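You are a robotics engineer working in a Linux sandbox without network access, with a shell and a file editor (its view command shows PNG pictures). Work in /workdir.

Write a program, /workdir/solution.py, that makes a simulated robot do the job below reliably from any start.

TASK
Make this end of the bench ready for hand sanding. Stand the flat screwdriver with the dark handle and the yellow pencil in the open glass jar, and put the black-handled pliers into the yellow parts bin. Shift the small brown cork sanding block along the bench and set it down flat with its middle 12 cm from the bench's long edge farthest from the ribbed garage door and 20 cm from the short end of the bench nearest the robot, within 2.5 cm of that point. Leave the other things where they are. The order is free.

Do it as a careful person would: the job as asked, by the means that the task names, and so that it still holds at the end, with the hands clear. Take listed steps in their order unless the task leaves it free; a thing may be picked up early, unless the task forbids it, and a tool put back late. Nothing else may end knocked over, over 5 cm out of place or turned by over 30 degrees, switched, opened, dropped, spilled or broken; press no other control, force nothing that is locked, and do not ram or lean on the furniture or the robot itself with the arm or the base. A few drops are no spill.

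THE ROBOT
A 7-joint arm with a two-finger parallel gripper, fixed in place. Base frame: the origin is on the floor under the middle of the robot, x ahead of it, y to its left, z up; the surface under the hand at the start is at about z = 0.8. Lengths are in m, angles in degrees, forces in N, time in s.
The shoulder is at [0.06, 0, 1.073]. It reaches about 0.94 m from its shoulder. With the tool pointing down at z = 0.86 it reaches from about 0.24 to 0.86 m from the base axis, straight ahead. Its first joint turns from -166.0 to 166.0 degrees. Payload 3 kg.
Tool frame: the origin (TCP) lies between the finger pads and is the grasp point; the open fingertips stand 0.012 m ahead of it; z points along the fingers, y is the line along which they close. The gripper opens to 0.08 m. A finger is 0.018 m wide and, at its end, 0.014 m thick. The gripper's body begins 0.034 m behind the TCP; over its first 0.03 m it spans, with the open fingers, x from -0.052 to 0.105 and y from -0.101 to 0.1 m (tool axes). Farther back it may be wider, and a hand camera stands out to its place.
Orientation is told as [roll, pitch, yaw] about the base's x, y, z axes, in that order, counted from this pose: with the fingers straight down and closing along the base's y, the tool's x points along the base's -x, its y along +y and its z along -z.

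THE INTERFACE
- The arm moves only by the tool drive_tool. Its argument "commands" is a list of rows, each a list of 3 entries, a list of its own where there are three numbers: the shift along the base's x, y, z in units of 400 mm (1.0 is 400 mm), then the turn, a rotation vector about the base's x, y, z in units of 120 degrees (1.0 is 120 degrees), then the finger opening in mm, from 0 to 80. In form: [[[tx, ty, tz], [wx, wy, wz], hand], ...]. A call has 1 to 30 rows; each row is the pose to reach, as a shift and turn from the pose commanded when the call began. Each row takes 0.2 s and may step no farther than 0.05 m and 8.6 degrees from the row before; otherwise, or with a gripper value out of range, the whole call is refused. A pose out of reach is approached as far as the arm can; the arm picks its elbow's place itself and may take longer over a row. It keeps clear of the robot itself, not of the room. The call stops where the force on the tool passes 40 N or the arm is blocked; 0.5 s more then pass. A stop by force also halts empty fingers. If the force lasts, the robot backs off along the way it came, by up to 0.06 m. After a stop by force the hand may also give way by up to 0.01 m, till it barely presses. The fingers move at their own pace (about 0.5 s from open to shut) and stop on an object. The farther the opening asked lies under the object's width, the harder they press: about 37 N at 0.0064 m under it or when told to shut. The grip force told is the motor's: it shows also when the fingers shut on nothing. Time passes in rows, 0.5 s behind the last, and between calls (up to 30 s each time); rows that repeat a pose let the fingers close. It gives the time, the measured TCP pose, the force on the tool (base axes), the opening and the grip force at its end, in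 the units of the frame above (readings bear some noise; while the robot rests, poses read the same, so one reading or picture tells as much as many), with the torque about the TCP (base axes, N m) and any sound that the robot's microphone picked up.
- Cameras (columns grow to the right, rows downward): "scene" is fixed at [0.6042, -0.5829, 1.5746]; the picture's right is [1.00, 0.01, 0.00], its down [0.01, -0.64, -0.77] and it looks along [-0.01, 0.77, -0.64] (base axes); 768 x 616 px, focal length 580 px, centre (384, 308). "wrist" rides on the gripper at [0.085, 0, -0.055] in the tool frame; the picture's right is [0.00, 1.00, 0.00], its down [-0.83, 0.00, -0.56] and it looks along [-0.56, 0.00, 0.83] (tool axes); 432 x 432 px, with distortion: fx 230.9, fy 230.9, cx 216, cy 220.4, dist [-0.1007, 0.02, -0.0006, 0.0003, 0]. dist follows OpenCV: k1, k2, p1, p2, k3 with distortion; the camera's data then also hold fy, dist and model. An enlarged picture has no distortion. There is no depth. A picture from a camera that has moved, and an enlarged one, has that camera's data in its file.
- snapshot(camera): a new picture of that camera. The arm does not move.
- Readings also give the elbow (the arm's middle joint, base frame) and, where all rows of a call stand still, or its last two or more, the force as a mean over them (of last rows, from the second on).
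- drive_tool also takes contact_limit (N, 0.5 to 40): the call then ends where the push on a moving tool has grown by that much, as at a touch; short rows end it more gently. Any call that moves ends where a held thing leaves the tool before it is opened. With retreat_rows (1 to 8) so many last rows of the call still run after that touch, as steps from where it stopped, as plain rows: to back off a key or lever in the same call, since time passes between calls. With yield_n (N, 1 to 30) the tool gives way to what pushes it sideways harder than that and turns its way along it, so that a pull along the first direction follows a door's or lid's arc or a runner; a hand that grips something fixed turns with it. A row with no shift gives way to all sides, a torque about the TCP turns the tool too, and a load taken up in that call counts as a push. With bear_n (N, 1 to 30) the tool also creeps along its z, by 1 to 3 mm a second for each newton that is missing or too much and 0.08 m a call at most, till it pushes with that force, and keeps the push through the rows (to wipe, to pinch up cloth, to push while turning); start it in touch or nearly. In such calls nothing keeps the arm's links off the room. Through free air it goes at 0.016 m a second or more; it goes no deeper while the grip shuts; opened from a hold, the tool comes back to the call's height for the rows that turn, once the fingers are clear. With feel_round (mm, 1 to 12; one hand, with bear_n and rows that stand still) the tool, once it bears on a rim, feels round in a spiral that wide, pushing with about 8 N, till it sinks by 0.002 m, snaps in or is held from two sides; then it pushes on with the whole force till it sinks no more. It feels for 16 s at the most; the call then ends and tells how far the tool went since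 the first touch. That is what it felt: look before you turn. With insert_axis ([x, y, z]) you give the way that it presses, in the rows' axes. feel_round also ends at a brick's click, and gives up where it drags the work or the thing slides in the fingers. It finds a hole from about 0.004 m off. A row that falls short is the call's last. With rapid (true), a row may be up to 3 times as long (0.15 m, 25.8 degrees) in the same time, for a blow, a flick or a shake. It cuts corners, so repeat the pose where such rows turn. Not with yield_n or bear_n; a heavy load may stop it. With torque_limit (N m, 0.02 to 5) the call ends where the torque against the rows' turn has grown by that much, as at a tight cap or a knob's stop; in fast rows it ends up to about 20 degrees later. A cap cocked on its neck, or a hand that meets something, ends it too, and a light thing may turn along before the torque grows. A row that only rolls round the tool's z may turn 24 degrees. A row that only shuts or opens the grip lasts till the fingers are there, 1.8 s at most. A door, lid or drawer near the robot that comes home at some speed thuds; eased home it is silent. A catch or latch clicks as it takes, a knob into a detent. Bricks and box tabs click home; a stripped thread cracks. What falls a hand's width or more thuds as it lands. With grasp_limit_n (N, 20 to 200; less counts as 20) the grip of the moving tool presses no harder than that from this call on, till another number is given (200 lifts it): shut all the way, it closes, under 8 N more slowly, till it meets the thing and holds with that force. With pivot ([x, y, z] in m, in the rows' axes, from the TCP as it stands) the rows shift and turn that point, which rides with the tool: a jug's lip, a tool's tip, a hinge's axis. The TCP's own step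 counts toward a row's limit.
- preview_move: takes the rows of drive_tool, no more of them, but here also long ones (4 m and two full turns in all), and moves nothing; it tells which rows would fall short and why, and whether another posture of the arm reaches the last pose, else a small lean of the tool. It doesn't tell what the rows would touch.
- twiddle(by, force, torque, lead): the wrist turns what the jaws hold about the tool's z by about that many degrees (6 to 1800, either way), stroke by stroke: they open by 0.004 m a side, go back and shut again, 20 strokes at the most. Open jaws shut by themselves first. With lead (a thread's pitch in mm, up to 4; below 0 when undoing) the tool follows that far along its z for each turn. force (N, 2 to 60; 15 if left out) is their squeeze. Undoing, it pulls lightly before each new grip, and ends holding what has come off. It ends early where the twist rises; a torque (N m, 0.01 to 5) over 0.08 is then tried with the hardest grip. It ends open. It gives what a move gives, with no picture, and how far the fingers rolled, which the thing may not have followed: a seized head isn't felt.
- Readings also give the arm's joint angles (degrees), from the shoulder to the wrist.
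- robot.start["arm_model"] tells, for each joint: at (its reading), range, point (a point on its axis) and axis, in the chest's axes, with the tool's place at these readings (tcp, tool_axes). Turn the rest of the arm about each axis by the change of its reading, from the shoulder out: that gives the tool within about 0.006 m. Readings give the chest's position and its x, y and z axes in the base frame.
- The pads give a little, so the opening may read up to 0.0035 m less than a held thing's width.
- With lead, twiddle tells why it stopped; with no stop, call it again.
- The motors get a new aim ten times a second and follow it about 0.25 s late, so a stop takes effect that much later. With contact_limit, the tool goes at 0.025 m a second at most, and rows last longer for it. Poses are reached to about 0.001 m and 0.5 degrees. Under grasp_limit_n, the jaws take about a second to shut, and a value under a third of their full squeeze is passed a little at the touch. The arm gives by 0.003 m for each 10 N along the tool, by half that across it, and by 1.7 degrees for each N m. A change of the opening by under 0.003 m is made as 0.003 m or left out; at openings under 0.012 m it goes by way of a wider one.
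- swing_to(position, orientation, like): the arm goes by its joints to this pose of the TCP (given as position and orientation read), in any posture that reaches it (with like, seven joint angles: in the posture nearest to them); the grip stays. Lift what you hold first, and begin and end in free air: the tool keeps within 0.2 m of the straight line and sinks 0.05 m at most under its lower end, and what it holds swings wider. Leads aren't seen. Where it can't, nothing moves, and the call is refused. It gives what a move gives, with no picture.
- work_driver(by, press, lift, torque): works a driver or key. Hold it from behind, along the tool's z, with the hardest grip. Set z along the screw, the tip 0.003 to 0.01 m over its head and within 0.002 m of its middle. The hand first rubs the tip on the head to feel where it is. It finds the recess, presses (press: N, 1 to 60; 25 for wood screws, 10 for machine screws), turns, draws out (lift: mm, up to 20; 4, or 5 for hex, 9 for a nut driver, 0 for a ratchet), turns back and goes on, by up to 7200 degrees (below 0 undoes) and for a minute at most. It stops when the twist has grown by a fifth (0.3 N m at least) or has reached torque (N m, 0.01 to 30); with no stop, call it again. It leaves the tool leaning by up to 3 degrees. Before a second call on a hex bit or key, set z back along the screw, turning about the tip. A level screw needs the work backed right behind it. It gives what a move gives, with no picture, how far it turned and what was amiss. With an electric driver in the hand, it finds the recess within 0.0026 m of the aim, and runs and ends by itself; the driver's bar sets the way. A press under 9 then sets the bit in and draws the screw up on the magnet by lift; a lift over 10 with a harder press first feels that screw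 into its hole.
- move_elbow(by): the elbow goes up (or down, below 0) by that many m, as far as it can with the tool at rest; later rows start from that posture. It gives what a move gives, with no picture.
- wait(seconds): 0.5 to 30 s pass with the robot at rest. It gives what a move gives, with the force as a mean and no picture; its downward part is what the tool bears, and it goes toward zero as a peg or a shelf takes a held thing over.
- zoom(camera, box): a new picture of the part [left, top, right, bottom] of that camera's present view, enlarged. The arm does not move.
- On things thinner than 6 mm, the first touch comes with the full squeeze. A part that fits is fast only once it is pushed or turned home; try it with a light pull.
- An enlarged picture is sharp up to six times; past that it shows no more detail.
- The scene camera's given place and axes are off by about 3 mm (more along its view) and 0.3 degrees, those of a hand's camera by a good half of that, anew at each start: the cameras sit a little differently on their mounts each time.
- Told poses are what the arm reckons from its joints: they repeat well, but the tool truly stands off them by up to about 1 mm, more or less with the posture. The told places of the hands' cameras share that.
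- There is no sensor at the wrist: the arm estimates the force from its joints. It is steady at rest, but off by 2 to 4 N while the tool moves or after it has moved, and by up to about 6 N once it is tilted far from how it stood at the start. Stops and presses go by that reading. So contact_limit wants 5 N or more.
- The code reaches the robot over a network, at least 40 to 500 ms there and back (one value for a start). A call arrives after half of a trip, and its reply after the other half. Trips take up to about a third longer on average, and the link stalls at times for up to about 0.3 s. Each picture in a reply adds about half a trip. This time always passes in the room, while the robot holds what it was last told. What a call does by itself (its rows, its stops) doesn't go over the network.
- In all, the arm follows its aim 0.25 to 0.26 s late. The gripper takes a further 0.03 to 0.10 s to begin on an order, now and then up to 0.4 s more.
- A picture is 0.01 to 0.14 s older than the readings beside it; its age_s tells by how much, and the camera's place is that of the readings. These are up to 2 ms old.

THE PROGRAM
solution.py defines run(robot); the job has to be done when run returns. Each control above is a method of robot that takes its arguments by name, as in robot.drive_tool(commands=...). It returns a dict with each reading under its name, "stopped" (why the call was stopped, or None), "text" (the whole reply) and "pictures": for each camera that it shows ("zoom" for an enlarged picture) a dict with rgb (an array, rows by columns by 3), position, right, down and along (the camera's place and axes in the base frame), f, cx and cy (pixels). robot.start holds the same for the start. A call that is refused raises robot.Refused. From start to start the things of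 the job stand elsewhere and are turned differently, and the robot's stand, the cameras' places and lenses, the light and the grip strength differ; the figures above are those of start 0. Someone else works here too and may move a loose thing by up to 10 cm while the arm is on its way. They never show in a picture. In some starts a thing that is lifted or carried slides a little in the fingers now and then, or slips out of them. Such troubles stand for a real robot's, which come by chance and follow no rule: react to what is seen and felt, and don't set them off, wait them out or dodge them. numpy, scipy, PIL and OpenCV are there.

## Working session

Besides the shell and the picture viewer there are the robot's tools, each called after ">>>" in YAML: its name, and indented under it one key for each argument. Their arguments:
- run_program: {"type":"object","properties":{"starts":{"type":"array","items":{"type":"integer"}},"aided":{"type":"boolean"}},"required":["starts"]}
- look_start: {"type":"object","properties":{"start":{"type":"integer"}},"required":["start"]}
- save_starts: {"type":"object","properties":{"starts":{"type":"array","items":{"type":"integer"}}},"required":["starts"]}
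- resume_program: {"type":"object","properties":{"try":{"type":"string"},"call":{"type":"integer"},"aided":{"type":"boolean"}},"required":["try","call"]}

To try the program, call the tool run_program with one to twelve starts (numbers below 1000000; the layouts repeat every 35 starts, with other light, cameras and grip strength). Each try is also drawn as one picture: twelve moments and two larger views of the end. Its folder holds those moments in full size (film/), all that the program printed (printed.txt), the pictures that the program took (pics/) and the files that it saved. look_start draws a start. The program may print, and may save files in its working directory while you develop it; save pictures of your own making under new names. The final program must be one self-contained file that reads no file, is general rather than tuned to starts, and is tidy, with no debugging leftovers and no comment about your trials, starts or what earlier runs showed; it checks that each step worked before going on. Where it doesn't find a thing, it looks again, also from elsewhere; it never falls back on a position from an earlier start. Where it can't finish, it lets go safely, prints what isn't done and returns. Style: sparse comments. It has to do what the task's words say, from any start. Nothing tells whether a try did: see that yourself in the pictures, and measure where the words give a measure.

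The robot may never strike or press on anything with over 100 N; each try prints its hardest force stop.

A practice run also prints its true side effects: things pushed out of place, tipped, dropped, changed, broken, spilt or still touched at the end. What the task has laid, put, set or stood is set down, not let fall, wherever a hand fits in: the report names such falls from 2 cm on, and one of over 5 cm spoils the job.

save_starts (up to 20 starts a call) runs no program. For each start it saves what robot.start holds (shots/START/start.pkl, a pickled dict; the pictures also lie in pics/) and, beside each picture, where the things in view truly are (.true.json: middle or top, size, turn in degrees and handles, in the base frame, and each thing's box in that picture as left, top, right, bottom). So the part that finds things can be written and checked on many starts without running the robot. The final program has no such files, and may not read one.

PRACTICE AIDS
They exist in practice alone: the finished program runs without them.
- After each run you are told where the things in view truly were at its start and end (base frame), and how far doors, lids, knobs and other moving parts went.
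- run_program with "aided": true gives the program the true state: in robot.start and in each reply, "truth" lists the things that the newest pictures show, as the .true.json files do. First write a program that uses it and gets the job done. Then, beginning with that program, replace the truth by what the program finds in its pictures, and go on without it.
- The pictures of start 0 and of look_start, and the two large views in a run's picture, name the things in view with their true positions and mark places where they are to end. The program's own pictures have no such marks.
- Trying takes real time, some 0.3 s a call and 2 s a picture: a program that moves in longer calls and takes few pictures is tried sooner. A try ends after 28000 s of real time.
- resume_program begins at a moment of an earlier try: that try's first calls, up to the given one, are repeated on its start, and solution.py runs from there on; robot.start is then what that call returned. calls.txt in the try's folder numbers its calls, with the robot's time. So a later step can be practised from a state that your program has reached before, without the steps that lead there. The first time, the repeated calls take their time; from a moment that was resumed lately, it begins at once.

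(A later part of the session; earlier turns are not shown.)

```bash
cd /workdir && cat src/h_job.py dev/spy.py
```

```text
# ---------------------------------------------------------------- the job

class Eyes:
    def __init__(self, robot, arm):
        self.robot, self.arm = robot, arm
        self.cameras = {"scene": Camera(1.0), "wrist": Camera(0.6)}
        self.scene = self.snapshot("scene")

    def view(self, camera, picture):
        """A picture with the robot itself blanked out."""
        view, arm = View(picture, self.cameras[camera]), self.arm
        solids = [apply(arm.pose, part) for part in fingers(arm.opening) + [PALM]]
        if camera == "scene":
            solids += arm.kinematics.solids(arm.joints) + [apply(arm.pose, part) for part in FITTINGS]
        view.hide(solids, 3)
        return view

    def snapshot(self, camera):
        return self.view(camera, self.robot.snapshot(camera=camera)["pictures"][camera])

    def zoom(self, centre, radius):
        pixels = self.scene.project(np.vstack([centre + radius * circle(12), centre + 0.16 * UP]))
        low, high = (np.nan_to_num(bound(pixels, 0)).clip(0, self.scene.size) for bound in (np.min, np.max))
        size = self.scene.size * np.clip(((high - low) / self.scene.size).max(), 0.2, 1)
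        low = np.clip((low + high - size) / 2, 0, self.scene.size - size)
        reply = self.robot.zoom(camera="scene", box=[int(value) for value in (*low, *(low + size))])
        return self.view("scene", reply["pictures"]["zoom"])

    def look(self, centre, radius=0.24):
        return [self.snapshot("wrist"), self.zoom(centre, radius)]


class Job:
    def __init__(self, robot):
        self.robot = robot
        self.arm = Arm(robot)
        self.eyes = Eyes(robot, self.arm)
        self.planner = Planner(self.arm.kinematics)
        self.things = self.planner.things
        self.goal = None
        self.held = None
        self.done = set()
        self.surveys = 0

    # -- moving

    def check_hold(self):
        if self.held:
            name = self.held[0]
            low, high = HELD_WIDTHS[name]
            if not low < self.arm.opening < high:
                self.held = None
                raise Trouble(f"the {name} is not between the fingers")

    def move(self, poses, **options):
        stopped = self.arm.follow(poses, **options)
        self.check_hold()
        return stopped

    def route(self, goal):
        points = loaded_hand(*self.held) if self.held else hand_points(0.08)
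        return self.planner.route(self.arm.aim, self.arm.joints, goal, points)

    def column(self, pose, start, end):
        return self.arm.kinematics.raised(pose, span(start, end, 0.02))

    def rise(self):
        foot = self.arm.aim
        height = self.route(foot)[0][0, 2, 3] - foot[2, 3]
        if height > 0.002:
            way = self.column(foot, 0, height)
            self.move(way[1:2], step=0.007)
            self.move(way[2:])

    def travel(self, goal):
        """Go up, and across to above the goal."""
        self.rise()
        path, joints = self.route(goal)
        stopped = self.move(path)
        if stopped == FELL_SHORT:
            self.move([shift(z=0.06) @ self.arm.aim])
            stopped = self.arm.swing(shift(z=0.06) @ path[-1], joints)
            if stopped is None or stopped == FELL_SHORT:
                stopped = self.move(path[-1:])
        if stopped:
            self.planner.failures.append(goal)
            raise Trouble(f"the hand did not get to its place: {stopped}")

    def lower(self, goal, slack=0.0):
        """Go down by touch, at most to the slack under the goal; gives the height above it at which the hand is."""
        start = max(self.arm.aim[2, 3] - goal[2, 3], 0)
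        stopped = self.move(self.column(goal, start, min(start, 0.012)), contact_limit=8)
        if not stopped:
            stopped = self.move([shift(z=-slack) @ goal], step=0.0015, contact_limit=6)
        if stopped and np.linalg.norm(self.arm.pose[:2, 3] - goal[:2, 3]) > 0.006:
            return np.inf
        return self.arm.pose[2, 3] - goal[2, 3]

    # -- looking

    def tour(self, bench):
        """Pictures of this end of the bench from four places; each tour has places of its own."""
        wobble = 0.05 * circle(5)[2 * self.surveys % 5] * (self.surveys > 0)
        spots = apply(bench, np.array([(0.17, 0.2, 0), (0.17, -0.18, 0), (0.5, -0.18, 0), (0.5, 0.2, 0)]) + wobble)
        bearings = self.arm.kinematics.bearing(spots)
        way = 1 if self.arm.kinematics.bearing(self.arm.pose[:3, 3]) < bearings.mean() else -1
        spots = spots[np.argsort(way * bearings)]
        rolls = np.radians([-50, 10, 70, 130])[::(-1) ** self.surveys]
        self.surveys += 1
        views = []
        for k, (spot, roll) in enumerate(zip(spots, rolls)):
            pose = self.planner.viewpoint(spot, roll)
            if pose is not None:
                with contextlib.suppress(Trouble):
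                    self.travel(pose)
            views += self.eyes.look(spots[(k + 2) % 4], 0.26)
        return views

    def measure_bench(self):
        views = [self.eyes.scene, self.eyes.snapshot("wrist")]
        bench = find_bench(views)
        for _ in range(3):
            views = views[:2] + views[2:][-8:] + self.tour(bench)
            before, bench = bench, find_bench(views)
            side = door_side(views, bench)
            if side and apart(before, bench)[0] < 0.1:
                break
        if not side:
            raise Trouble("could not make out the garage door")
        calibrate(views, bench)
        self.planner.bench = bench = fit_bench(views, bench)
        self.goal = apply(bench, [(GOAL_FROM_END, -side * (BENCH_WIDTH / 2 - GOAL_FROM_EDGE), 0)])[0]
        return views

    def survey(self):
        """Find everything that stands or lies on this end of the bench."""
        self.arm.grip = 0.08
        views = self.measure_bench() if self.goal is None else self.tour(self.planner.bench)
        grid = Grid(self.planner.bench, (0, 0.9), (-BENCH_WIDTH / 2, BENCH_WIDTH / 2), 0.002)
        bare = bare_bench(views, grid)
        learn_colours(views, grid, bare)
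        for name in PARTS:
            if name in TOOLS and name in self.done:
                continue
            pose, likeness = Finder(name, views, self.things).search(self.planner.bench, (-0.08, 0.85), (-0.5, 0.5))
            note(name, pose, likeness)
            if likeness > CONVINCING[name]:
                self.things[name] = pose
            elif name in TOOLS or name == "block":
                self.things.pop(name, None)
        self.planner.mark_clutter(grid, bare)
        return views

    def refresh(self, views, needed):
        """Bring the things near the hand up to date; gives how far the farthest has moved."""
        moved = 0.0
        for name in PARTS:
            known = self.things.get(name)
            if known is None or (name != needed and apart(known, self.arm.pose)[0] > 0.45):
                continue
            finder = Finder(name, views, self.things)
            before, sight = finder.likeness(known), finder.in_sight(known)
            if name != needed and (before > CONVINCING[name] or sight < 0.3):
                continue
            pose, likeness = finder.fit(known)
            if likeness < 1.7 * CONVINCING[name]:
                far, far_likeness = finder.search(flat(*known[:2, 3]), (-0.22, 0.22), (-0.22, 0.22), 2)
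                if far_likeness > likeness + 0.08 and apart(far, known)[0] < 0.16:
                    pose, likeness = far, far_likeness
            note(name, pose, likeness, before, sight)
            if likeness > max(CONVINCING[name], before + 0.05):
                if name in SYMMETRIC and name != "pencil" and pose[:3, 0] @ known[:3, 0] < 0:
                    pose = pose @ turn("z", np.pi)
                self.things[name] = pose
                ends = [(0, 0, 0)] if name == "jar" else [(-0.07, 0, 0), (0.07, 0, 0)]
                moved = max(moved, np.linalg.norm(apply(pose, ends) - apply(known, ends), axis=1).max())
            elif name == needed and sight > 0.4 and max(likeness, before) < 0.6 * CONVINCING[name]:
                raise Trouble(f"the {name} is not where it was")
        return moved

    def recheck_hold(self, views):
        name, hold = self.held
        self.held = (name, Finder(name, views, {}).in_hand(self.arm.pose, hold))
        note_hold(name, hold, self.held[1])
        ends = [(-0.07, 0, 0), (0.07, 0, 0)]
        return np.linalg.norm(apply(np.linalg.inv(hold), ends) - apply(np.linalg.inv(self.held[1]), ends), axis=1).max()

    # -- handling

    def take(self, name, choose):
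        """Pick a thing up; choose gives a hold and a place for it, and is asked again whenever things have moved."""
        self.arm.grip = OPEN_TO_TAKE[name]
        for _ in range(4):
            hold, place = choose()
            self.travel(self.things[name] @ hold)
            if self.approach(name, hold):
                break
        else:
            raise Trouble(f"could not get the fingers round the {name}")
        self.arm.set_grip(0)
        self.held = (name, np.linalg.inv(self.things[name]) @ self.arm.pose)
        del self.things[name]
        self.check_hold()
        self.rise()
        return place

    def approach(self, name, hold):
        """Go down to a hold in stages, looking before each; False if the plan no longer fits."""
        by_touch = name in ("pencil", "pliers")
        for height in (0.06, 0.0):
            if self.refresh(self.eyes.look(self.things[name][:3, 3]), name) > 0.008:
                return False
            goal = self.things[name] @ hold
            if height:
                left = self.move(self.column(goal, self.arm.aim[2, 3] - goal[2, 3], height), contact_limit=8) and np.inf
            else:
                left = self.lower(goal, 0.005 * by_touch)
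            if left and left > 0.004:
                if self.refresh(self.eyes.look(self.things[name][:3, 3]), name) < 0.008:
                    self.planner.failures.append(goal)
                return False
        if by_touch:
            self.move([shift(z=max(0.0008, -0.002 - left)) @ self.arm.pose])
        return self.refresh([self.eyes.snapshot("wrist")], name) < 0.008

    def let_go(self, opening):
        self.held = None
        self.arm.set_grip(opening)
        self.rise()

    def hover(self, plan, needed):
        """Bring the held thing above the pose that plan gives, until a fresh look finds nothing changed."""
        for _ in range(4):
            goal = plan()
            self.travel(goal[0])
            views = self.eyes.look(np.r_[goal[0][:2, 3], BENCH_Z + 0.08])
            if max(self.refresh(views, needed), self.recheck_hold(views)) < 0.003:
                break
        else:
            goal = plan()
            self.travel(goal[0])
        return goal

    def lay(self, places, costs):
        """Set the held thing down level at the best of the places."""
        name = self.held[0]

        def plan():
            cost, hold, place = self.planner.laying(name, self.held[1][None], *places_now(), np.zeros(1))
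            if np.isinf(cost):
                raise Trouble(f"found no room to set the {name} down")
            return place @ hold, place

        def places_now():
            free = self.planner.terrain().gap(shift(z=0.002) @ places, body_points(name)) > -0.002
            return places[free], costs[free]

        goal, place = self.hover(plan, None)
        if self.lower(goal, 0.008) > 0.015:
            self.planner.failures.append(goal)
            raise Trouble(f"the {name} met something on its way down")
        self.things[name] = place
        self.let_go(OPEN_TO_TAKE[name])
        self.refresh(self.eyes.look(place[:3, 3]), name)

    def put_in(self):
        """Stand the held tool on the floor of its container and let go."""
        name = self.held[0]
        container = CONTAINERS[name]

        def plan():
            cost, pose, gap = self.planner.putting(name, self.held[1])
            if np.isinf(cost):
                raise Trouble(f"the {name} cannot be brought into the {container} as it is held")
            return pose, gap

        for attempt in range(3):
            goal, gap = self.hover(plan, container)
            left = self.lower(goal, max(0, OVERTRAVEL[container] - gap))
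            note_text(f"put {name}: gap {gap:.3f} left {left:.3f}")
            if left < 0.015 + 0.012 * attempt:
                break
            self.planner.failures.append(goal)
        else:
            raise Trouble(f"the {name} did not go down into the {container}")
        if container == "jar":
            self.planner.standing[name] = np.linalg.inv(self.things["jar"]) @ self.arm.pose @ np.linalg.inv(self.held[1])
        self.let_go(OPEN_TO_LEAVE[name])

    def is_inside(self, name, views):
        container = self.things[CONTAINERS[name]]
        if CONTAINERS[name] == "bin":
            share = max(dark_share(view, container) for view in views if view.distortion is not None)
            note_text(f"dark share {share:.3f}")
            return share > 0.03
        pose, likeness = Finder(name, views, {}).in_jar(container)
        note(name + " in jar", pose, likeness)
        if likeness > 0.2:
            self.planner.standing[name] = np.linalg.inv(container) @ pose
        return likeness > 0.2

    def confirm(self, name):
        """Look for a tool in its container, from other places if need be."""
        spot = self.things[CONTAINERS[name]][:3, 3]
        for roll in (None, 0, 1.6):
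            pose = None if roll is None else self.planner.viewpoint(spot, roll)
            if pose is not None:
                self.travel(pose)
            views = self.eyes.look(spot + 0.05 * UP, 0.16)
            self.refresh(views, None)
            if self.is_inside(name, views):
                return
        self.planner.standing.pop(name, None)
        raise Trouble(f"cannot see the {name} in the {CONTAINERS[name]}")

    def stow(self, name):
        for may_move in (True, True, False):
            place = self.take(name, lambda: self.planner.for_tool(name, self.goal, may_move))
            if place is None:
                break
            self.lay(place[None], np.zeros(1))
        self.put_in()
        self.confirm(name)

    def block_error(self):
        return np.linalg.norm((self.things["block"][:3, 3] - self.goal)[:2])

    def shift_block(self):
        def choose():
            cost, hold, place = self.planner.laying("block", LEVEL_HOLDS["block"], *self.planner.block_places(self.goal))
            if np.isinf(cost):
                raise Trouble("found no way to bring the block to its place")
            return hold, place

        for _ in range(3):
            if self.block_error() < 0.012:
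                return
            self.take("block", choose)
            self.lay(*self.planner.block_places(self.goal))
        if self.block_error() > 0.02:
            raise Trouble("the block is not at its place")

    def put_aside(self):
        """Get rid of whatever is in the hand, on bare bench."""
        if self.held:
            name, hold = self.held
            places = self.planner.free_places(name, [self.goal, self.arm.pose[:3, 3]])
            costs = 5 * np.linalg.norm(places[:, :3, 3] - self.goal, axis=1)
            with contextlib.suppress(Trouble):
                self.lay(places, costs)
        if not self.held:
            self.arm.set_grip(min(0.08, max(self.arm.grip, self.arm.opening + 0.012)))
        with contextlib.suppress(Trouble):
            self.rise()

    def run(self):
        steps = ["pencil", "pliers", "screwdriver", "block"]
        tries = dict.fromkeys(steps, 0)
        stale = True
        while steps := [name for name in steps if name not in self.done and tries[name] < 5]:
            name = min(steps, key=lambda name: tries[name] // 2 + 1.5 * (name == "block"))
            tries[name] += 1
            try:
                if stale:
                    views = self.survey()
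                    stale = False
                    if name in TOOLS and name not in self.things and tries[name] > 1 and self.is_inside(name, views):
                        self.done.add(name)
                        continue
                for thing in (name, CONTAINERS.get(name, name)):
                    if thing not in self.things:
                        raise Trouble(f"cannot find the {thing}")
                if name == "block":
                    self.shift_block()
                else:
                    self.stow(name)
                self.done.add(name)
            except Trouble as trouble:
                print(f"{name}: {trouble}")
                self.put_aside()
                stale = True
        for name in tries:
            if name not in self.done:
                print(f"Not done: the {name}.")


def run(robot):
    Job(robot).run()


import pickle, time, traceback
TN={'pencil':'pencil','screwdriver':'flat screwdriver','pliers':'pliers','block':'sanding block','jar':'brush jar','bin':'parts bin','sander':'sheet sander'}
OUT=[]; SPY=None; PICS=[]
def log(*a): OUT.append(' '.join(str(x) for x in a))
def note(name,pose,*sc):
    w=SPY and SPY.t.get(TN.get(name.split()[0])); e=''
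    if w: e='err '+str(((pose[:2,3]-w['centre'][:2])*1000).round())
    log('   see',name,pose[:3,3].round(3),round(float(np.degrees(heading(pose)))),e,np.round(sc,2))
def note_hold(name,a,b):
    f=lambda h:f"{(np.linalg.inv(h)[:3,3]*1000).round()} {np.degrees(np.arctan2(h[0,2],h[0,0])):.0f}"
    log('   hold',name,f(a),'->',f(b))
def note_text(t): log('  ',t)
class Spy:
    def __init__(s,r): s.r=r; s.start=r.start; s.Refused=r.Refused; s.t={x['name']:x for x in r.start.get('truth',[])}; s.n=0; s.job=None
    def __getattr__(s,k):
        def f(**a):
            o=getattr(s.r,k)(**a); s.n+=1; held=s.job and s.job.held and s.job.held[0]
            for x in o.get('truth',[]):
                old=s.t.get(x['name'])
                if old and 'centre' in x and x['name']!=TN.get(held) and np.linalg.norm(np.subtract(old['centre'],x['centre']))>.003: log('   MOVED',x['name'],old['centre'],x['centre'],old.get('yaw'),x.get('yaw'),'tilt',x.get('tilt'))
                s.t[x['name']]=x
            if o.get('pictures') and s.job:
                arm=s.job.arm
                PICS.append(dict(n=s.n,cam=a['camera'],pic=list(o['pictures'].values())[0],pose=arm.pose,q=arm.joints,opening=arm.opening,truth=dict(s.t),things=dict(s.job.things),held=s.job.held))
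            if k in('snapshot','zoom'): return o
            if 'position' in o:
                w=s.t.get(TN.get(held)); m=''
                if w:
                    R=Rotation.from_euler('xyz',o['orientation'],degrees=True).as_matrix()@TOOL_DOWN
                    m=f"{held} t{w['tilt']} inhand {(R.T@(np.array(w['centre'])-o['position'])*1000).round(0)}"
                log(s.n,k[:5],o['time'],np.round(o['position'],3).tolist(),'q',np.round(o['joint angles']).astype(int).tolist(),'F',o['wrist_force'][2],'op',o['opening'],m,(o['stopped'] or '')[:90],o.get('sound') or '')
            return o
        return f
def run(robot):
    global SPY
    t0=time.process_time(); SPY=Spy(robot); job=Job(SPY); SPY.job=job
    import builtins
    def p(*a): log('PRINT',*a); builtins.print(*a)
    globals()['print']=p
    for m in ('take','put_in','lay','confirm','survey','put_aside'):
        def wrap(m=m,f=getattr(job,m)):
            def g(*a): log('==',m,*[x for x in a if isinstance(x,str)],f'cpu {time.process_time()-t0:.0f}'); return f(*a)
            return g
        setattr(job,m,wrap())
    try: job.run()
    except Exception: log(traceback.format_exc()); raise
    finally:
        log('goal',job.goal,'cpu',round(time.process_time()-t0))
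        open('log.txt','w').write('\n'.join(OUT))
        for x in PICS: x['pic']=dict(x['pic'],rgb=cv2.imencode('.png',x['pic']['rgb'])[1])
        pickle.dump(dict(pics=PICS,bench=job.planner.bench,cams={k:(c.error,c.bench_colour) for k,c in job.eyes.cameras.items()},start={k:v for k,v in robot.start.items() if k!='pictures'}),open('pics.pkl','wb'))
```

```bash
cd /workdir && cat src/e_view.py src/f_bench.py
```

```text
# ---------------------------------------------------------------- pictures

def lookup(image, pixels, border=np.nan):
    """Bilinear values at picture coordinates of any shape."""
    count = pixels.size // 2
    padded = np.full((-(-count // 1024) * 1024, 2), -9, np.float32)
    padded[:count] = np.nan_to_num(pixels.reshape(-1, 2) - 0.5, nan=-9)
    values = cv2.remap(image, padded.reshape(-1, 1024, 2), None, cv2.INTER_LINEAR, borderValue=(border,) * 4)
    return values.reshape((-1,) + image.shape[2:])[:count].reshape(pixels.shape[:-1] + image.shape[2:])


def masked_blur(image, sigma):
    seen = np.isfinite(image)
    weight = cv2.GaussianBlur(seen.astype(np.float32), (0, 0), sigma)
    total = cv2.GaussianBlur(np.where(seen, image, 0).astype(np.float32), (0, 0), sigma)
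    return np.where(seen, total / np.maximum(weight, 1e-6), np.nan)


def ramp(value, low, high):
    return np.clip((value - low) / (high - low), 0, 1)


def bump(value, middle, width):
    return np.exp(-((value - middle) / width) ** 2)


class Camera:
    """What is learnt about one camera: how it truly sits on its mount, and how the bench looks in it."""

    def __init__(self, spread):
        self.spread = spread * np.array([0.003, 0.003, 0.004, 0.005, 0.005, 0.005])
        self.error = np.zeros(6)
        self.bench_colour = np.array([0.34, 0.14])

    @staticmethod
    def correction(error):
        return frame(Rotation.from_rotvec(error[3:]).as_matrix(), error[:3])


class View:
    def __init__(self, picture, camera):
        self.camera = camera
        self.told = frame(np.array([picture[k] for k in ("right", "down", "along")]).T, picture["position"])
        self.told[:3, :3] = Rotation.from_matrix(self.told[:3, :3]).as_matrix()
        self.focal, self.centre = picture["f"], np.array([picture["cx"], picture["cy"]])
        self.distortion = picture.get("dist")
        self.rgb = np.asarray(picture["rgb"], np.float32) + 4
        self.size = np.array(self.rgb.shape[1::-1])
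        self.hidden = np.zeros(self.rgb.shape[:2], np.uint8)
        self.cues = {}

    @property
    def pose(self):
        return self.told @ Camera.correction(self.camera.error)

    def project(self, points):
        pose = self.pose.astype(np.float32)
        local = (np.asarray(points, np.float32) - pose[:3, 3]) @ pose[:3, :3]
        xy = local[..., :2] / np.where(local[..., 2:] > 0.005, local[..., 2:], np.nan)
        if self.distortion is not None:
            k1, k2, p1, p2, _ = np.asarray(self.distortion, np.float32)
            x, y = xy[..., 0], xy[..., 1]
            r2 = np.minimum(x * x + y * y, 4)
            gain = 1 + k1 * r2 + k2 * r2 * r2
            xy = np.stack([x * gain + 2 * p1 * x * y + p2 * (r2 + 2 * x * x),
                           y * gain + 2 * p2 * x * y + p1 * (r2 + 2 * y * y)], -1)
        return xy * np.float32(self.focal) + self.centre.astype(np.float32)

    def outline(self, points):
        pixels = self.project(points)
        pixels = pixels[np.isfinite(pixels).all(1)].clip(-2e4, 2e4)
        mask = np.zeros_like(self.hidden)
        if len(pixels) > 2:
            cv2.fillConvexPoly(mask, cv2.convexHull(pixels.astype(np.int32)), 1)
        return mask

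    def hide(self, solids, pixels):
        """Blank out convex solids, given by their points."""
        mask = np.max([self.outline(points) for points in solids], axis=0)
        self.hidden |= cv2.dilate(mask, np.ones((2 * pixels + 1,) * 2, np.uint8))
        self.cues = {}

    def colour(self, sigma):
        """Yellowness and redness, which change little with the light."""
        r, g, b = np.moveaxis(cv2.GaussianBlur(self.rgb, (0, 0), sigma), -1, 0)
        return np.stack([np.log((r + g) / (2 * b)), np.log(r / g)], -1)

    def cue(self, name):
        """A picture that is about 1 higher on a material than on the bench."""
        if name not in self.cues:
            sigma = 0.6 if name in ("dark", "steel", "pencil", "gold") else 1.3
            light = np.log(cv2.GaussianBlur(self.rgb.sum(2), (0, 0), 0.5))
            yellow, red = np.moveaxis(self.colour(sigma) - self.camera.bench_colour, -1, 0)
            image = {
                "light": lambda: light,
                "dark": lambda: -light - 2.2 * np.minimum(yellow, 0.3),
                "steel": lambda: ramp(-yellow, -0.05, 0.15),
                "pencil": lambda: ramp(yellow, 0.04, 0.32) * ramp(red, 0.42, 0.28),
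                "gold": lambda: np.minimum(yellow, 0.7) * 2,
                "cork": lambda: ramp(red, 0.055, 0.11) * ramp(red, 0.26, 0.2) * ramp(yellow - 3 * red, 0.12, 0.0)
                * ramp(yellow, 0.08, 0.16),
                "plastic": lambda: ramp(yellow - 1.5 * np.maximum(red, 0), 0.15, 0.4),
                "glass": lambda: ramp(0.35 * yellow - red, 0.02, 0.075) * ramp(yellow, 0.3, 0.15),
                "rust": lambda: ramp(red - 0.5 * yellow, 0.05, 0.14),
                "grey": lambda: ramp(-yellow, 0.03, 0.16),
            }[name]()
            self.cues[name] = np.where(self.hidden > 0, np.nan, image).astype(np.float32)
        return self.cues[name]

    def sample(self, name, points):
        return lookup(self.cue(name), self.project(points))

    def sharpness(self, points):
        """Pixels per millimetre, capped where more is of no use."""
        return np.minimum(self.focal / 1000 / np.linalg.norm(points - self.pose[:3, 3], axis=-1), 1.2)

    def sees(self, points):
        return np.isfinite(self.sample("light", points))


class Grid:
    """Cells in a level plane; rows run along the frame's y and columns along its x."""

    def __init__(self, pose, xs, ys, cell):
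        self.pose, self.cell = pose, cell
        self.xs, self.ys = np.arange(*xs, cell), np.arange(*ys, cell)
        x, y = np.meshgrid(self.xs, self.ys)
        self.points = apply(pose, np.stack([x, y, np.zeros_like(x)], -1)).astype(np.float32)

    def index(self, points):
        local = apply(np.linalg.inv(self.pose), points)
        return (local[..., :2] - [self.xs[0], self.ys[0]]) / self.cell

    def texture(self, view):
        sigma = 0.4 * self.cell * view.focal / (view.pose[2, 3] - BENCH_Z + 0.2)
        light = masked_blur(lookup(masked_blur(view.cue("light"), sigma), view.project(self.points)), 0.6)
        return np.clip(light - masked_blur(light, 4), -0.25, 0.25)


def polish(score, pose, moves, steps, rounds):
    """Pattern search; moves turns rows of offsets into transforms of the pose."""
    offsets = np.stack(combos(*[(0, -1, 1) if step else (0,) for step in steps]), 1) * steps
    for size in rounds:
        for _ in range(6):
            poses = moves(pose, offsets * size)
            best = np.argmax(score(poses, size))
            pose = poses[best]
            if best == 0:
                break
    return pose


def slide(pose, offsets):
    """Move a pose over the bench, along and across its own heading."""
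    level = shift(*pose[:3, 3]) @ turn("z", heading(pose))
    return level @ shift(offsets[:, 0], offsets[:, 1]) @ turn("z", offsets[:, 2]) @ np.linalg.inv(level) @ pose



# ---------------------------------------------------------------- the bench

def bench_edges(step):
    """Points on the end and the two long edges, with inward normals.

    The bench frame stands in the middle of the short end, with x running up the bench."""
    across, along = span(-0.41, 0.41, step), span(0.01, 0.8, step)
    points = [(0, y, 0) for y in across] + [(x, k * BENCH_WIDTH / 2, 0) for k in (-1, 1) for x in along]
    normals = [(1, 0, 0)] * len(across) + [(0, -k, 0) for k in (-1, 1) for _ in along]
    return np.array(points), np.array(normals, float)


def chipboard(view, grid):
    """From 1 where a view shows something bright, warm and flecked like the bench top, to -1."""
    light = view.cue("light")
    flecks = masked_blur(np.minimum(np.abs(masked_blur(light, 1) - masked_blur(light, 3)), 0.08), 4)
    bright = np.exp(masked_blur(light, 1.5)) * ramp(view.colour(2)[..., 0], 0.1, 0.2)
    image = np.log(1e-3 + bright * np.sqrt(flecks))
    image = 2 * ramp(image - np.nanpercentile(image, 93), -0.9, -0.45) - 1
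    return lookup(image.astype(np.float32), view.project(grid.points))


def find_bench(views):
    """The end of the bench next to the robot: chipboard inside three edges and none outside them."""
    grid = Grid(flat(0, 0), (-1.8, 1.8), (-1.8, 1.8), 0.01)
    layers = np.array([chipboard(view, grid) for view in views])
    wood = (np.nansum(layers, 0) / np.maximum(np.isfinite(layers).sum(0), 1)).astype(np.float32)
    middle, half = (len(grid.xs) / 2,) * 2, int(round(BENCH_WIDTH / 2 / grid.cell))
    x, y = np.meshgrid(grid.xs, grid.ys)
    outside = np.hypot(np.maximum(x, 0), np.maximum(np.abs(y) - BENCH_WIDTH / 2, 0))
    allowed = (outside > 0.05) & (outside < 0.7) & (x > -1.1)
    best = (-np.inf, None)
    for degrees in np.arange(0, 360, 1.5):
        turned = cv2.warpAffine(wood, cv2.getRotationMatrix2D(middle, degrees, 1), wood.shape)

        def mean(x0, x1, y0, y1):
            box = cv2.blur(turned, (x1 - x0, y1 - y0), anchor=(0, 0), borderType=cv2.BORDER_CONSTANT)
            return np.roll(box, (-y0, -x0), (0, 1))

        end = mean(0, 8, -half, half) - mean(-8, 0, -half, half)
        sides = sum(mean(0, 90, *sorted((k * half, k * (half - 8)))) - mean(0, 90, *sorted((k * half, k * (half + 8))))
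                    for k in (-1, 1))
        score = np.where(allowed, 1.5 * end + sides + 2 * mean(0, 90, -half, half) - mean(-30, 0, -half, half), -9)
        at = np.unravel_index(np.argmax(score), score.shape)
        if score[at] > best[0]:
            best = (score[at], flat(0, 0, np.radians(degrees)) @ shift(x[at], y[at]))
    return best[1]


def fit_bench(views, bench):
    """Refine the bench frame on the step in brightness at its edges."""
    points, normals = bench_edges(0.008)

    def score(poses, size):
        at, inward = apply(poses, points), normals @ np.swapaxes(poses[:, :3, :3], 1, 2)
        total = np.zeros(len(poses))
        for view in views:
            side_hidden = ((view.pose[:3, 3] - apply(bench, points)) * (normals @ bench[:3, :3].T)).sum(-1) > -0.02
            reach = 0.0015 + 0.001 * size
            step = view.sample("light", at + reach * inward) - view.sample("light", at - reach * inward)
            total += (np.nan_to_num(step).clip(-0.2, 0.6) * view.sharpness(at) * (0.3 + side_hidden)).sum(1)
        return total

    return polish(score, bench, slide, (0.001, 0.001, 0.002), (12, 6, 3, 1.5, 0.7))


def door_side(views, bench):
    """The side of the bench, as a sign of y, beyond which the most ribs run along it."""
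    ribs = {}
    for side in (-1, 1):
        grid = Grid(bench, (-0.3, 1.5), sorted((0.46 * side, 1.2 * side)), 0.005)
        counts = [0]
        for view in views:
            slope = np.gradient(masked_blur(view.sample("light", grid.points), 1), axis=0)
            seen = np.isfinite(slope).sum(1)
            line = np.nansum(np.clip(slope / 0.03, -1, 1), 1) / np.maximum(seen, 80)
            counts.append(ndimage.label(line > 0.5)[1] + ndimage.label(line < -0.5)[1])
        ribs[side] = sum(sorted(counts)[-3:])
    if abs(ribs[1] - ribs[-1]) < 6:
        return None
    return max(ribs, key=ribs.get)


def stereo_pairs(views):
    return [(i, j) for j in range(len(views)) for i in range(j)
            if np.linalg.norm(views[i].pose[:3, 3] - views[j].pose[:3, 3]) > 0.08]


def calibrate(views, bench):
    """Find how each camera sits on its mount, so that all views agree on the grain of the bench."""
    grid = Grid(bench, (0, 0.8), (-BENCH_WIDTH / 2, BENCH_WIDTH / 2), 0.002)
    textures = [grid.texture(view) for view in views]
    cameras = list({id(view.camera): view.camera for view in views}.values())
    size, slack = 24, 9
    matches = []
    for i, j in stereo_pairs(views):
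        for r, c in zip(*combos(*[np.arange(slack, n - size - slack, size) for n in textures[0].shape])):
            patch = textures[i][r:r + size, c:c + size]
            area = textures[j][r - slack:r + size + slack, c - slack:c + size + slack]
            if not np.isfinite(patch.sum() + area.sum()):
                continue
            fit = cv2.matchTemplate(area, patch, cv2.TM_CCOEFF_NORMED)
            _, peak, _, (x, y) = cv2.minMaxLoc(fit)
            if peak > 0.65 and 0 < min(x, y) and max(x, y) < 2 * slack:
                fine = [(a - b) / (2 * (a + b - 2 * peak) - 1e-9) for a, _, b in (fit[y, x - 1:x + 2], fit[y - 1:y + 2, x])]
                point = grid.points[r + size // 2, c + size // 2]
                offset = bench[:3, :2] @ (np.array([x, y]) + fine - slack) * grid.cell
                matches.append(((i, j), (point, point + offset)))
    if len(matches) < 30:
        return
    index, points = (np.array(column) for column in zip(*matches))
    poses = np.array([view.pose for view in views])[index]
    rays = np.einsum("...ji,...j->...i", poses[..., :3, :3], points - poses[..., :3, 3])
    told = np.array([view.told for view in views])
    owner = [cameras.index(view.camera) for view in views]
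    spread = np.array([camera.spread for camera in cameras])

    def misfit(errors):
        fixes = np.array([Camera.correction(e) for e in errors.reshape(-1, 6) * spread])
        eyes = (told @ fixes[owner])[index]
        ways = np.einsum("...ij,...j->...i", eyes[..., :3, :3], rays)
        hits = eyes[..., :2, 3] + ways[..., :2] * ((BENCH_Z - eyes[..., 2, 3]) / ways[..., 2])[..., None]
        return np.r_[(hits[:, 0] - hits[:, 1]).ravel() / 0.001, errors]

    errors = np.zeros(spread.size)
    for scale in (5, 1):
        errors = optimize.least_squares(misfit, errors, loss="cauchy", f_scale=scale, max_nfev=40).x
    if np.abs(errors).max() < 6:
        for camera, error in zip(cameras, errors.reshape(-1, 6) * spread):
            camera.error = error


def bare_bench(views, grid):
    """Cells where two views show the same grain, so that nothing can lie there."""
    textures = [grid.texture(view) for view in views]
    best = np.zeros(textures[0].shape)
    for i, j in stereo_pairs(views):
        both = 0 * textures[i] * textures[j]
        aa, bb, ab = (masked_blur(both + textures[m] * textures[n], 4) for m, n in ((i, i), (j, j), (i, j)))
        best = np.fmax(best, ab / np.sqrt(aa * bb + 4e-7))
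    return best > 0.65


def learn_colours(views, grid, bare):
    for camera in {view.camera for view in views}:
        colours = np.vstack([lookup(view.colour(1.3), view.project(grid.points[bare]))[view.sees(grid.points[bare])]
                             for view in views if view.camera is camera])
        if len(colours) > 500:
            camera.bench_colour = np.median(colours, 0)
```

```bash
cd /workdir && cat src/g_things.py; cat dev/sum.py dev/lg.py dev/inh.py dev/vw.py dev/lib.py dev/t_plan.py build.sh
```

```text
# ---------------------------------------------------------------- finding things

class Tubes:
    """A part made of balls (x, y, z, radius) that are strung along axes."""

    def __init__(self, cue, balls, axes=(1.0, 0, 0), ends=(), weight=1.0):
        self.cue, self.weight, self.ends = cue, weight, ends
        self.points, self.radii = balls[:, :3], balls[:, 3:]
        self.axes = np.broadcast_to(axes, self.points.shape)
        self.halo = max(0.005, 0.5 * self.radii.mean())

    def edges(self, poses, eye, reach):
        """Points just inside and just outside the outline seen from the eye, by pose and side."""
        centres = apply(poses, self.points)[:, None]
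        axes = (self.axes @ np.swapaxes(poses[:, :3, :3], 1, 2))[:, None]
        across = unit(np.cross(axes, centres - eye)) * np.array([1, -1])[:, None, None]
        inside = [centres + np.maximum(self.radii - reach, 0) * across]
        outside = [centres + (self.radii + reach) * across]
        for end in self.ends:
            way = (reach + 0.002) * np.array([np.sign(end), 0, 0])
            tips = np.tile(self.points[np.abs(self.points[:, 0] - end) < 0.0021], (2, 2, 1))
            inside.append(apply(poses[:, None], tips - way))
            outside.append(apply(poses[:, None], tips + way))
        return np.concatenate(inside, 2), np.concatenate(outside, 2)

    def distance(self, x, y):
        return np.min([np.hypot(x - p[0], y - p[1]) - r for p, r in zip(self.points, self.radii)], axis=0)


class Hull:
    """A convex part, given by its corners."""

    def __init__(self, cue, points, weight=1.0):
        self.cue, self.points, self.weight, self.halo = cue, points, weight, 0.014

    def edges(self, poses, eye, reach):
        eye = apply(np.linalg.inv(poses[0]), eye[None])[0]
        rays = self.points - eye
        ahead = unit(rays.mean(0))
        right = unit(np.cross(ahead, [0.3, 0.9, 0.1]))
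        seen = rays @ np.array([right, np.cross(ahead, right)]).T / np.maximum(rays @ ahead, 1e-3)[:, None]
        outline = self.points[cv2.convexHull(seen.astype(np.float32), returnPoints=False)[:, 0]]
        inside, outside = [], []
        for a, b in zip(outline, np.roll(outline, 1, 0)):
            count = int(np.linalg.norm(b - a) / 0.005) + 1
            line = a + (np.arange(count)[:, None] + 0.5) / count * (b - a)
            across = unit(np.cross(b - a, a - eye))
            across *= reach * np.sign(across @ (a - self.points.mean(0)))
            inside.append(line - across)
            outside.append(line + across)
        return apply(poses, np.vstack(inside))[:, None], apply(poses, np.vstack(outside))[:, None]

    def distance(self, x, y):
        planes = spatial.ConvexHull(self.points[:, :2]).equations
        return np.max([a * x + b * y + c for a, b, c in planes], axis=0)


def corners(*levels):
    return np.array([(x, y, z) for z, x0, x1, y0, y1 in levels for x in (x0, x1) for y in (y0, y1)])


def section(tool, low, high):
    return np.insert(tool.balls[(tool.balls[:, 0] >= low) & (tool.balls[:, 0] <= high)], 2, 0, axis=1)


PARTS = {
    "bin": [Hull("plastic", corners((0, -0.111, 0.111, -0.068, 0.068), (BIN_HEIGHT, -0.116, 0.116, -0.075, 0.075)))],
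    "sander": [Hull("rust", corners((0.02, -0.058, 0.118, -0.055, 0.055), (0.046, -0.05, 0.116, -0.055, 0.055))),
               Hull("grey", corners((0.133, -0.014, 0.114, -0.03, 0.03), (0.164, -0.013, 0.11, -0.031, 0.031))),
               Hull("grey", corners((0.134, -0.105, -0.03, -0.015, 0.015), (0.161, -0.079, -0.02, -0.015, 0.015)), 0.5)],
    "jar": [Tubes("gold", np.c_[0.0435 * circle(48) + 0.1417 * UP, np.full(48, 0.0015)], np.cross(UP, circle(48))),
            Hull("glass", np.vstack([0.047 * circle(24) + z * UP for z in (0.004, 0.13)]))],
    "block": [Hull("cork", corners(*[(z, -0.0545, 0.0545, -0.0315, 0.0315) for z in (0, 0.027)]))],
    "screwdriver": [Tubes("dark", section(SCREWDRIVER, -1, 0), ends=(-0.1075,)),
                    Tubes("dark", section(SCREWDRIVER, 0.01, 0.1))],
    "pliers": [Tubes("dark", section(PLIERS, -1, 0.012), ends=(-0.0865,)),
               Hull("steel", corners((0, 0.032, 0.072, -0.0125, 0.0125), (0.004, 0.032, 0.086, -0.006, 0.006)), 0.5)],
    "pencil": [Tubes("pencil", section(PENCIL, -0.059, 0.058), ends=(-0.0575, 0.057))],
}
HIDING = {"bin": [PARTS["bin"][0].points], "sander": [corners((0, *b[:4]), (b[4], *b[:4])) for b in SANDER_BOXES[:4]]}
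SYMMETRIC = ("pencil", "block", "bin")
CONVINCING = {"bin": 0.35, "sander": 0.25, "jar": 0.17, "block": 0.3, "screwdriver": 0.29, "pliers": 0.29, "pencil": 0.4}


class Finder:
    """Looks for one thing in some views, in which the tall things that may hide it are blanked out."""

    def __init__(self, name, views, others):
        self.name, self.views, self.parts = name, views, PARTS[name]
        self.weights = np.array([part.weight for part in self.parts])
        solids = [apply(pose, solid) for other, pose in others.items() if other != name
                  for solid in HIDING.get(other, ())]
        self.layers = []
        for view in views:
            covered = np.max([view.outline(solid) for solid in solids] + [view.hidden], axis=0) > 0
            self.layers.append({part.cue: np.where(covered, np.float32(np.nan), view.cue(part.cue))
                                for part in self.parts})

    def contrasts(self, poses, reach):
        """By part and pose: how well the outline shows, and how much of it is in sight."""
        totals, amounts = np.zeros((2, len(self.parts), len(poses)))
        for view, layer in zip(self.views, self.layers):
            sharp = view.sharpness(poses[0, :3, 3])
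            for k, part in enumerate(self.parts):
                inside, outside = (lookup(layer[part.cue], view.project(points))
                                   for points in part.edges(poses, view.pose[:3, 3], reach + 0.0006 / sharp))
                steps = np.clip(inside - outside, -0.5, 1)
                step = 0.7 * steps.min(1) + 0.3 * steps.max(1)
                totals[k] += sharp * np.nansum(step, 1) / step.shape[1]
                amounts[k] += sharp * np.isfinite(step).mean(1)
        return totals / (amounts + 0.15), amounts

    def score(self, poses, size):
        return self.weights @ self.contrasts(poses, 0.0008 * size)[0] / self.weights.sum()

    def likeness(self, pose):
        means = self.contrasts(pose[None], 0.002)[0][:, 0]
        return np.average(means, weights=self.weights) / 2 + means.min() / 2

    def in_sight(self, pose):
        return self.contrasts(pose[None], 0.002)[1].min()

    def fit(self, pose):
        """The best pose on the bench near a guess, and its likeness."""
        rounds = (20, 10, 5, 2, 1) if self.name in HIDING else (4, 2, 1, 0.5)
        pose = polish(self.score, pose, slide, (0.001, 0.001, 0.01 * (self.name != "jar")), rounds)
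        if self.name == "pencil":
            pose = max((pose, pose @ turn("z", np.pi)), key=self.eraser)
        return pose, self.likeness(pose)

    def eraser(self, pose):
        rubber, ferrule = (apply(pose, shift(span(*xs, 0.001))[:, :3, 3]) for xs in ((-0.073, -0.067), (-0.066, -0.059)))
        return sum(np.nansum(view.sample("rust", rubber)) + np.nansum(view.sample("steel", ferrule))
                   for view in self.views)

    def top_view(self, part, grid):
        height = (resting(self.name)[2, 3] + part.points[:, 2].mean()) * UP
        values = np.array([lookup(masked_blur(layer[part.cue], 1), view.project(grid.points + height))
                           for view, layer in zip(self.views, self.layers)])
        if part.cue == "dark":
            values -= np.array([masked_blur(value, 0.03 / grid.cell) for value in values])
        weights = np.isfinite(values) * np.array([view.sharpness(grid.points) for view in self.views])
        mean = (np.nan_to_num(values) * weights).sum(0) / (weights.sum(0) + 0.05)
        return (mean ** 4 if self.name == "bin" else mean).astype(np.float32)

    def candidates(self, grid, count):
        """The poses on a grid at which the top view is most like the thing."""
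        half = int(0.14 / grid.cell)
        x, y = np.meshgrid(*[np.arange(-half, half + 1) * grid.cell] * 2)
        matches = []
        for part in self.parts:
            distance = part.distance(x, y)
            inside, halo = distance < 0.0005, (distance > 0.002) & (distance < 0.002 + part.halo)
            matches.append((self.top_view(part, grid), (inside / inside.sum() - halo / halo.sum()).astype(np.float32)))
        angles = np.arange(0, 1 if self.name == "jar" else 180 if self.name in SYMMETRIC else 360, 4.0)
        scores = np.zeros((len(angles),) + grid.points.shape[:2], np.float32)
        for score, angle in zip(scores, angles):
            spin = cv2.getRotationMatrix2D((half, half), -angle, 1)
            each = [cv2.filter2D(image, -1, cv2.warpAffine(kernel, spin, kernel.shape), borderType=cv2.BORDER_CONSTANT)
                    for image, kernel in matches]
            score += np.mean(each, 0) + np.min(each, 0)
        for _ in range(count):
            k, r, c = np.unravel_index(np.argmax(scores), scores.shape)
            yield grid.pose @ shift(grid.xs[c], grid.ys[r]) @ turn("z", np.radians(angles[k])) @ resting(self.name)
            near, alike = int(0.03 / grid.cell), np.abs((angles - angles[k] + 180) % 360 - 180) < 40
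            scores[alike, max(r - near, 0):r + near, max(c - near, 0):c + near] = -9

    def search(self, pose, xs, ys, count=4):
        grid = Grid(pose, xs, ys, 0.002 if self.name in TOOLS or self.name == "jar" else 0.004)
        return max((self.fit(guess) for guess in self.candidates(grid, count)), key=lambda found: found[1])

    def in_hand(self, tool, hold):
        """The hold that the pictures show: the thing may have slid or turned between the pads."""
        pads = tool @ shift(z=PAD_Z)

        def moves(pose, offsets):
            along = shift(*(offsets[:, :1] * pose[:3, 0] + offsets[:, 1:2] * pose[:3, 2]).T)
            return pads @ turn("y", offsets[:, 2]) @ np.linalg.inv(pads) @ along @ pose

        known = tool @ np.linalg.inv(hold)
        guesses = moves(known, np.stack(combos(span(-0.03, 0.03, 0.01), [0], np.radians(span(-60, 60, 2.5))), 1))
        guesses = np.vstack([known[None], guesses])
        fits = [polish(self.score, guess, moves, (0.001, 0.0005, 0.008), (3, 1.5, 0.7))
                for guess in (known, guesses[np.argmax(self.score(guesses, 4))])]
        scores = [self.score(pose[None], 2)[0] for pose in [known] + fits] - np.array([0, 0.05, 0.1])
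        best = ([known] + fits)[np.argmax(scores)]
        return np.linalg.inv(best) @ tool if scores.max() > 0.2 else hold

    def in_jar(self, jar):
        """How well the views show the tool leaning in the jar."""
        bearing, lean, foot, side = combos(np.radians(np.arange(0, 360, 8)), np.radians([10, 17, 23, 30]),
                                           (-0.04, -0.025), (-0.02, 0, 0.02))
        poses = (jar @ turn("z", bearing) @ shift(foot, side, JAR_FLOOR) @ turn("y", np.pi / 2 + lean)
                 @ shift(-TOOLS[self.name].reach))

        def moves(pose, offsets):
            return (pose @ shift(0, offsets[:, 0], offsets[:, 1]) @ turn("y", offsets[:, 2]) @ turn("z", offsets[:, 3]))

        fits = [polish(self.score, pose, moves, (0.001, 0.001, 0.015, 0.015), (4, 2, 1))
                for pose in poses[np.argsort(self.score(poses, 5))[-3:]]]
        return max(((pose, self.likeness(pose)) for pose in fits), key=lambda found: found[1])


def dark_share(view, bin_pose):
    """The share of the bin's floor that something dark covers."""
    floor = Grid(bin_pose @ shift(z=0.01), (-0.1, 0.1), (-0.06, 0.06), 0.002)
    plastic = view.sample("plastic", floor.points)
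    return (plastic < 0.3).sum() / max(np.isfinite(plastic).sum(), 0.3 * plastic.size)
import sys,glob,re
for pat in sys.argv[1:]:
  for d in sorted(glob.glob(f'/workdir/runs/{pat}*'),key=lambda d:int(d.split('start')[1])):
    try: L=open(d+'/log.txt').read().split('\n')
    except Exception: print(d,'no log'); continue
    o=[]; step=''; n=0
    for l in L:
        m=re.match(r'(\d+) ',l)
        if m: n=m[1]
        if l.startswith('=='):
            w=l.split(); step=w[1]; o.append({'take':'T','put_in':'P','lay':'L','confirm':'C','survey':'SURVEY','put_aside':'ASIDE'}.get(w[1],w[1])+(':'+w[2][:3] if w[1]=='take' else ''))
        elif l.startswith('PRINT') or 'Error' in l: o.append(f'\n    !!{n} '+l[:150]+'\n   ')
        elif 'put ' in l[:8]: o.append('(g%s l%s)'%tuple(f'{float(x)*1000:.0f}' if 'inf' not in x else x for x in l.split()[3::2]))
        elif 'MOVED' in l:
            a,b=[eval(x) for x in re.findall(r'\[.*?\]',l)]; dist=sum((x-y)**2 for x,y in zip(a[:2],b[:2]))**.5
            name=l.split('MOVED ')[1].split(' [')[0]
            if dist>.03 or (name not in('pencil','pliers','flat screwdriver') ) or step=='take': o.append(f'<{n} {name[:12]} {dist*1000:.0f}>')
            elif name=='pliers' and step=='put_in': o.append(f'[drop {1000*(a[2]-b[2]):.0f} t{l.split()[-1]}]')
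        elif 'hold' in l[:9]:
            a,b=l.split('->'); a=a[a.index('['):]
            if a.strip()!=b.strip(): o.append(f'{{{n} {a}->{b}}}'.replace('.','').replace('  ',' '))
        elif 'in jar' in l or 'dark share' in l: o.append(l.split()[-1].strip('[]'))
        elif m and ('left the' in l or 'thud' in l or 'blocked' in l or 'passed' in l): o.append(f'\n    ##{n} '+l[l.index(' op '):][:170]+'\n   ')
    print(d.split('/')[-1],' '.join(o),L[-1].split(']')[-1])
import sys,re,glob
d=glob.glob(f'/workdir/runs/{sys.argv[1]}_start{sys.argv[2]}')[0]; a,b=int(sys.argv[3]),int(sys.argv[4]); n=0
for l in open(d+'/log.txt').read().split('\n'):
    m=re.match(r'(\d+) ',l)
    if m: n=int(m[1])
    if a<=n<=b:
        if len(sys.argv)<6: l=re.sub(r' q \[.*?\]','',l)
        print(re.sub(r' +',' ',l.replace('stopped in row','STOP').replace('the force on the tool changed by as much as was asked; the commanded','touch').replace(' drive',''))[:200])
import sys,glob,re,numpy as np
for d in sorted(glob.glob(f'/workdir/runs/{sys.argv[1]}*')):
    o=[]; last=None
    for l in open(d+'/log.txt'):
        m=re.match(r'(\d+) .* op (\S+) (\w+) t(\d+) inhand \[(.*?)\]',l)
        if l.startswith('== take'): last=None
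        if m:
            p=np.array(m[5].split(),float)
            if last is None: o.append(f'\n   {m[3][:5]} {m[1]}:{p.astype(int)} op{m[2]}'); last=p
            elif np.abs(p-last).max()>2.5 and np.abs(p-last).max()<100: o.append(f'{m[1]}:{p.astype(int)}'); last=p
    print(d.split('/')[-1],' '.join(o))
from lib import *
import sys
ims=[]
for a in sys.argv[1:]:
    r,s,ns=a.split(':'); D=load_run(r,s)
    for n in map(int,ns.split(',')):
        x=D['by'][n]; th=dict(x['things'])
        if x['held']: th[x['held'][0]]=x['pose']@np.linalg.inv(x['held'][1])
        im=draw(run_views(D,[n])[0],th,400); cv2.putText(im,f'{s}:{n}',(4,14),0,.5,(0,255,0)); ims.append(im)
save('/workdir/v.png',grid(ims,3))
import glob
from common import *
for f in sorted(glob.glob('/workdir/src/[a-y]_*.py')): exec(compile(open(f).read(),f,'exec'))
def truth_things(t,bench_=None):
    th={}
    def F(k,dy=0): return flat(*t[k]['centre'][:2],np.radians(t[k]['yaw']+dy))
    if 'pencil' in t: th['pencil']=F('pencil',-90)@PENCIL.resting
    if 'flat screwdriver' in t: th['screwdriver']=F('flat screwdriver')@SCREWDRIVER.resting
    if 'pliers' in t: th['pliers']=F('pliers')@shift(0,0.007)@PLIERS.resting
    if 'sanding block' in t: th['block']=F('sanding block')
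    if 'brush jar' in t: th['jar']=F('brush jar')
    if 'parts bin' in t: th['bin']=F('parts bin',-90)
    if 'sheet sander' in t: th['sander']=F('sheet sander')
    elif bench_ is not None:
        c,u,v,a=bench_; th['sander']=flat(*(c+.1095*u+.3247*v),np.radians(a+142))
    return th
def true_bench(t):
    c,u,v,a=bench(t); return flat(*(c+.42*v),np.arctan2(u[1],u[0]))
def survey_dirs(): return sorted(glob.glob('/workdir/runs/00[89]_start*'),key=lambda d:int(d.split('start')[1]))
def load_views(L,K,cams):
    views=[]
    for l in L:
        v=View(l['pic'],cams[l['cam']]); sol=[apply(l['pose'],p) for p in fingers(l['opening'])+[PALM]]
        if l['cam']=='scene': sol+=K.solids(l['q'])+[apply(l['pose'],p) for p in FITTINGS]
        v.hide(sol,3); views.append(v)
    return views
def load_survey(d):
    D=pickle.load(open(d+'/survey.pkl','rb')); K=Kinematics(D['start']); cams={'scene':Camera(1),'wrist':Camera(.6)}
    s=int(d.split('start')[1]); t=load(s%35)[1]
    return s,load_views(D['log'],K,cams),t,cams
def load_cal(d):
    s,V,t,cams=load_survey(d); b,cs=pickle.load(open(d+'/cal.pkl','rb'))
    for c,(e,col) in zip(cams.values(),cs): c.error,c.bench_colour=e,col
    return s,V,t,b
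def overlay(v,name,pose,size=280,cue=None,draw=True):
    eye=apply(np.linalg.inv(pose),v.pose[None,:3,3])[0]
    P=[v.project(apply(pose,sum(p.edges(eye,1e-5)).reshape(-1,3)/2)) for p in PARTS[name]]
    A=np.vstack(P)
    if not np.isfinite(A).all(): return None
    c=(A.min(0)+A.max(0))/2; h=(A.max(0)-A.min(0)).max()*.62
    if (c<0).any() or (c>v.size).any(): return None
    k=size/2/h; M=np.array([[k,0,size/2-k*(c[0]-.5)],[0,k,size/2-k*(c[1]-.5)]])
    src=(255*np.clip(v.rgb/200,0,1)**.7).astype(np.uint8) if cue is None else np.dstack([np.nan_to_num(v.cue(cue)*255).clip(0,255).astype(np.uint8)]*3)
    im=cv2.warpAffine(src,M,(size,size),flags=cv2.INTER_LINEAR)
    for p,col in zip(P,[(0,255,255),(255,0,255),(0,255,0)]):
        if draw:
            for x in (p-c)*k+size/2: cv2.circle(im,(int(round(x[0])),int(round(x[1]))),1,col,-1)
    return im
def load_run(r,s):
    D=pickle.load(open(glob.glob(f'/workdir/runs/{r}_start{s}')[0]+'/pics.pkl','rb')); K=Kinematics(D['start']); cams={'scene':Camera(1),'wrist':Camera(.6)}
    for k,(e,c) in D['cams'].items(): cams[k].error,cams[k].bench_colour=e,c
    for x in D['pics']: x['pic']['rgb']=cv2.imdecode(x['pic']['rgb'],1)
    D['K']=K; D['cameras']=cams; D['by']={x['n']:x for x in D['pics']}
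    return D
def run_views(D,ns): return load_views([D['by'][n] for n in ns],D['K'],D['cameras'])
def draw(v,things,h=420,cue=None):
    im=(255*np.clip(v.rgb/220,0,1)**.7).astype(np.uint8) if cue is None else np.dstack([np.nan_to_num(v.cue(cue)*200+40).clip(0,255).astype(np.uint8)]*3)
    k=h/im.shape[0]; im=cv2.resize(im,None,fx=k,fy=k,interpolation=cv2.INTER_AREA); m=cv2.resize(v.hidden,im.shape[1::-1],interpolation=cv2.INTER_NEAREST)
    cv2.drawContours(im,cv2.findContours(m,cv2.RETR_LIST,cv2.CHAIN_APPROX_NONE)[0],-1,(255,0,0),1)
    for n,p in things.items():
        for part in PARTS[n.split()[0]]:
            P=v.project(sum(part.edges(p[None],v.pose[:3,3],1e-5)).reshape(-1,3)/2)*k
            for x in P[np.isfinite(P).all(1)].clip(-9,5000): cv2.circle(im,(int(x[0]),int(x[1])),0,(0,255,255) if ' ' not in n else (255,0,255),-1)
    return im
from lib import *
import time,sys
deg=np.degrees
def hs(h): return f'{h[0,3]*1000:.0f}/{deg(tilt_of(h)):.0f}{"F" if h[0,0]>0 else "B"}'
def slope(p,h): return -deg(np.arcsin((p@np.linalg.inv(h))[2,0]))
for s in eval(sys.argv[1]):
    d,t=load(s); K=Kinematics(d); pl=Planner(K); pl.things.update(truth_things(t,bench(t))); pl.bench=true_bench(t); o=f'{s:2d} '; t0=time.time()
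    goal=apply(pl.bench,[(.2,.3,0)])[0]
    for name in ('pencil','pliers','screwdriver'):
        try:
            h,places=pl.for_tool(name,goal,True); st=''
            if places is not None:
                h0=aligned(h); pl.things.pop(name); pl.things[name]=pl.laying(name,h0,h0,*places)[1]; h,places=pl.for_tool(name,goal,True); st=f'S({hs(h0)})' if places is None else 'STAGE AGAIN'
            pl.things.pop(name); c,w=pl.putting(name,h)
            o+=f'|{name[:3]} {st} {hs(h)} {c:.1f}'
            if name!='pliers': pl.standing[name]=np.linalg.inv(pl.things['jar'])@w[-1]@np.linalg.inv(h)
            else:
                o+=f' z{(w[-1][2,3]-.8)*1000:.0f}'
                for a in (25,55,80):
                    c,w=pl.putting(name,swung(h,np.radians(a)),np.radians(a)); o+=f' [{a}: {c:.1f}'+(f' z{(w[-1][2,3]-.8)*1000:.0f}]' if w is not None else ']')
        except Trouble as e: o+=f'| {name} FAIL'; pl.things.pop(name,0)
    try: o+='|block '+hs(pl.for_block(goal)[0])
    except Trouble: o+='|block FAIL'
    print(o,f'{time.time()-t0:.0f}s',flush=True)
#!/bin/bash
cd /workdir; cat src/[a-y]_*.py dev/spy.py > solution.py; python -m pyflakes solution.py 2>/dev/null; python -c "import ast;ast.parse(open('solution.py').read())"
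```

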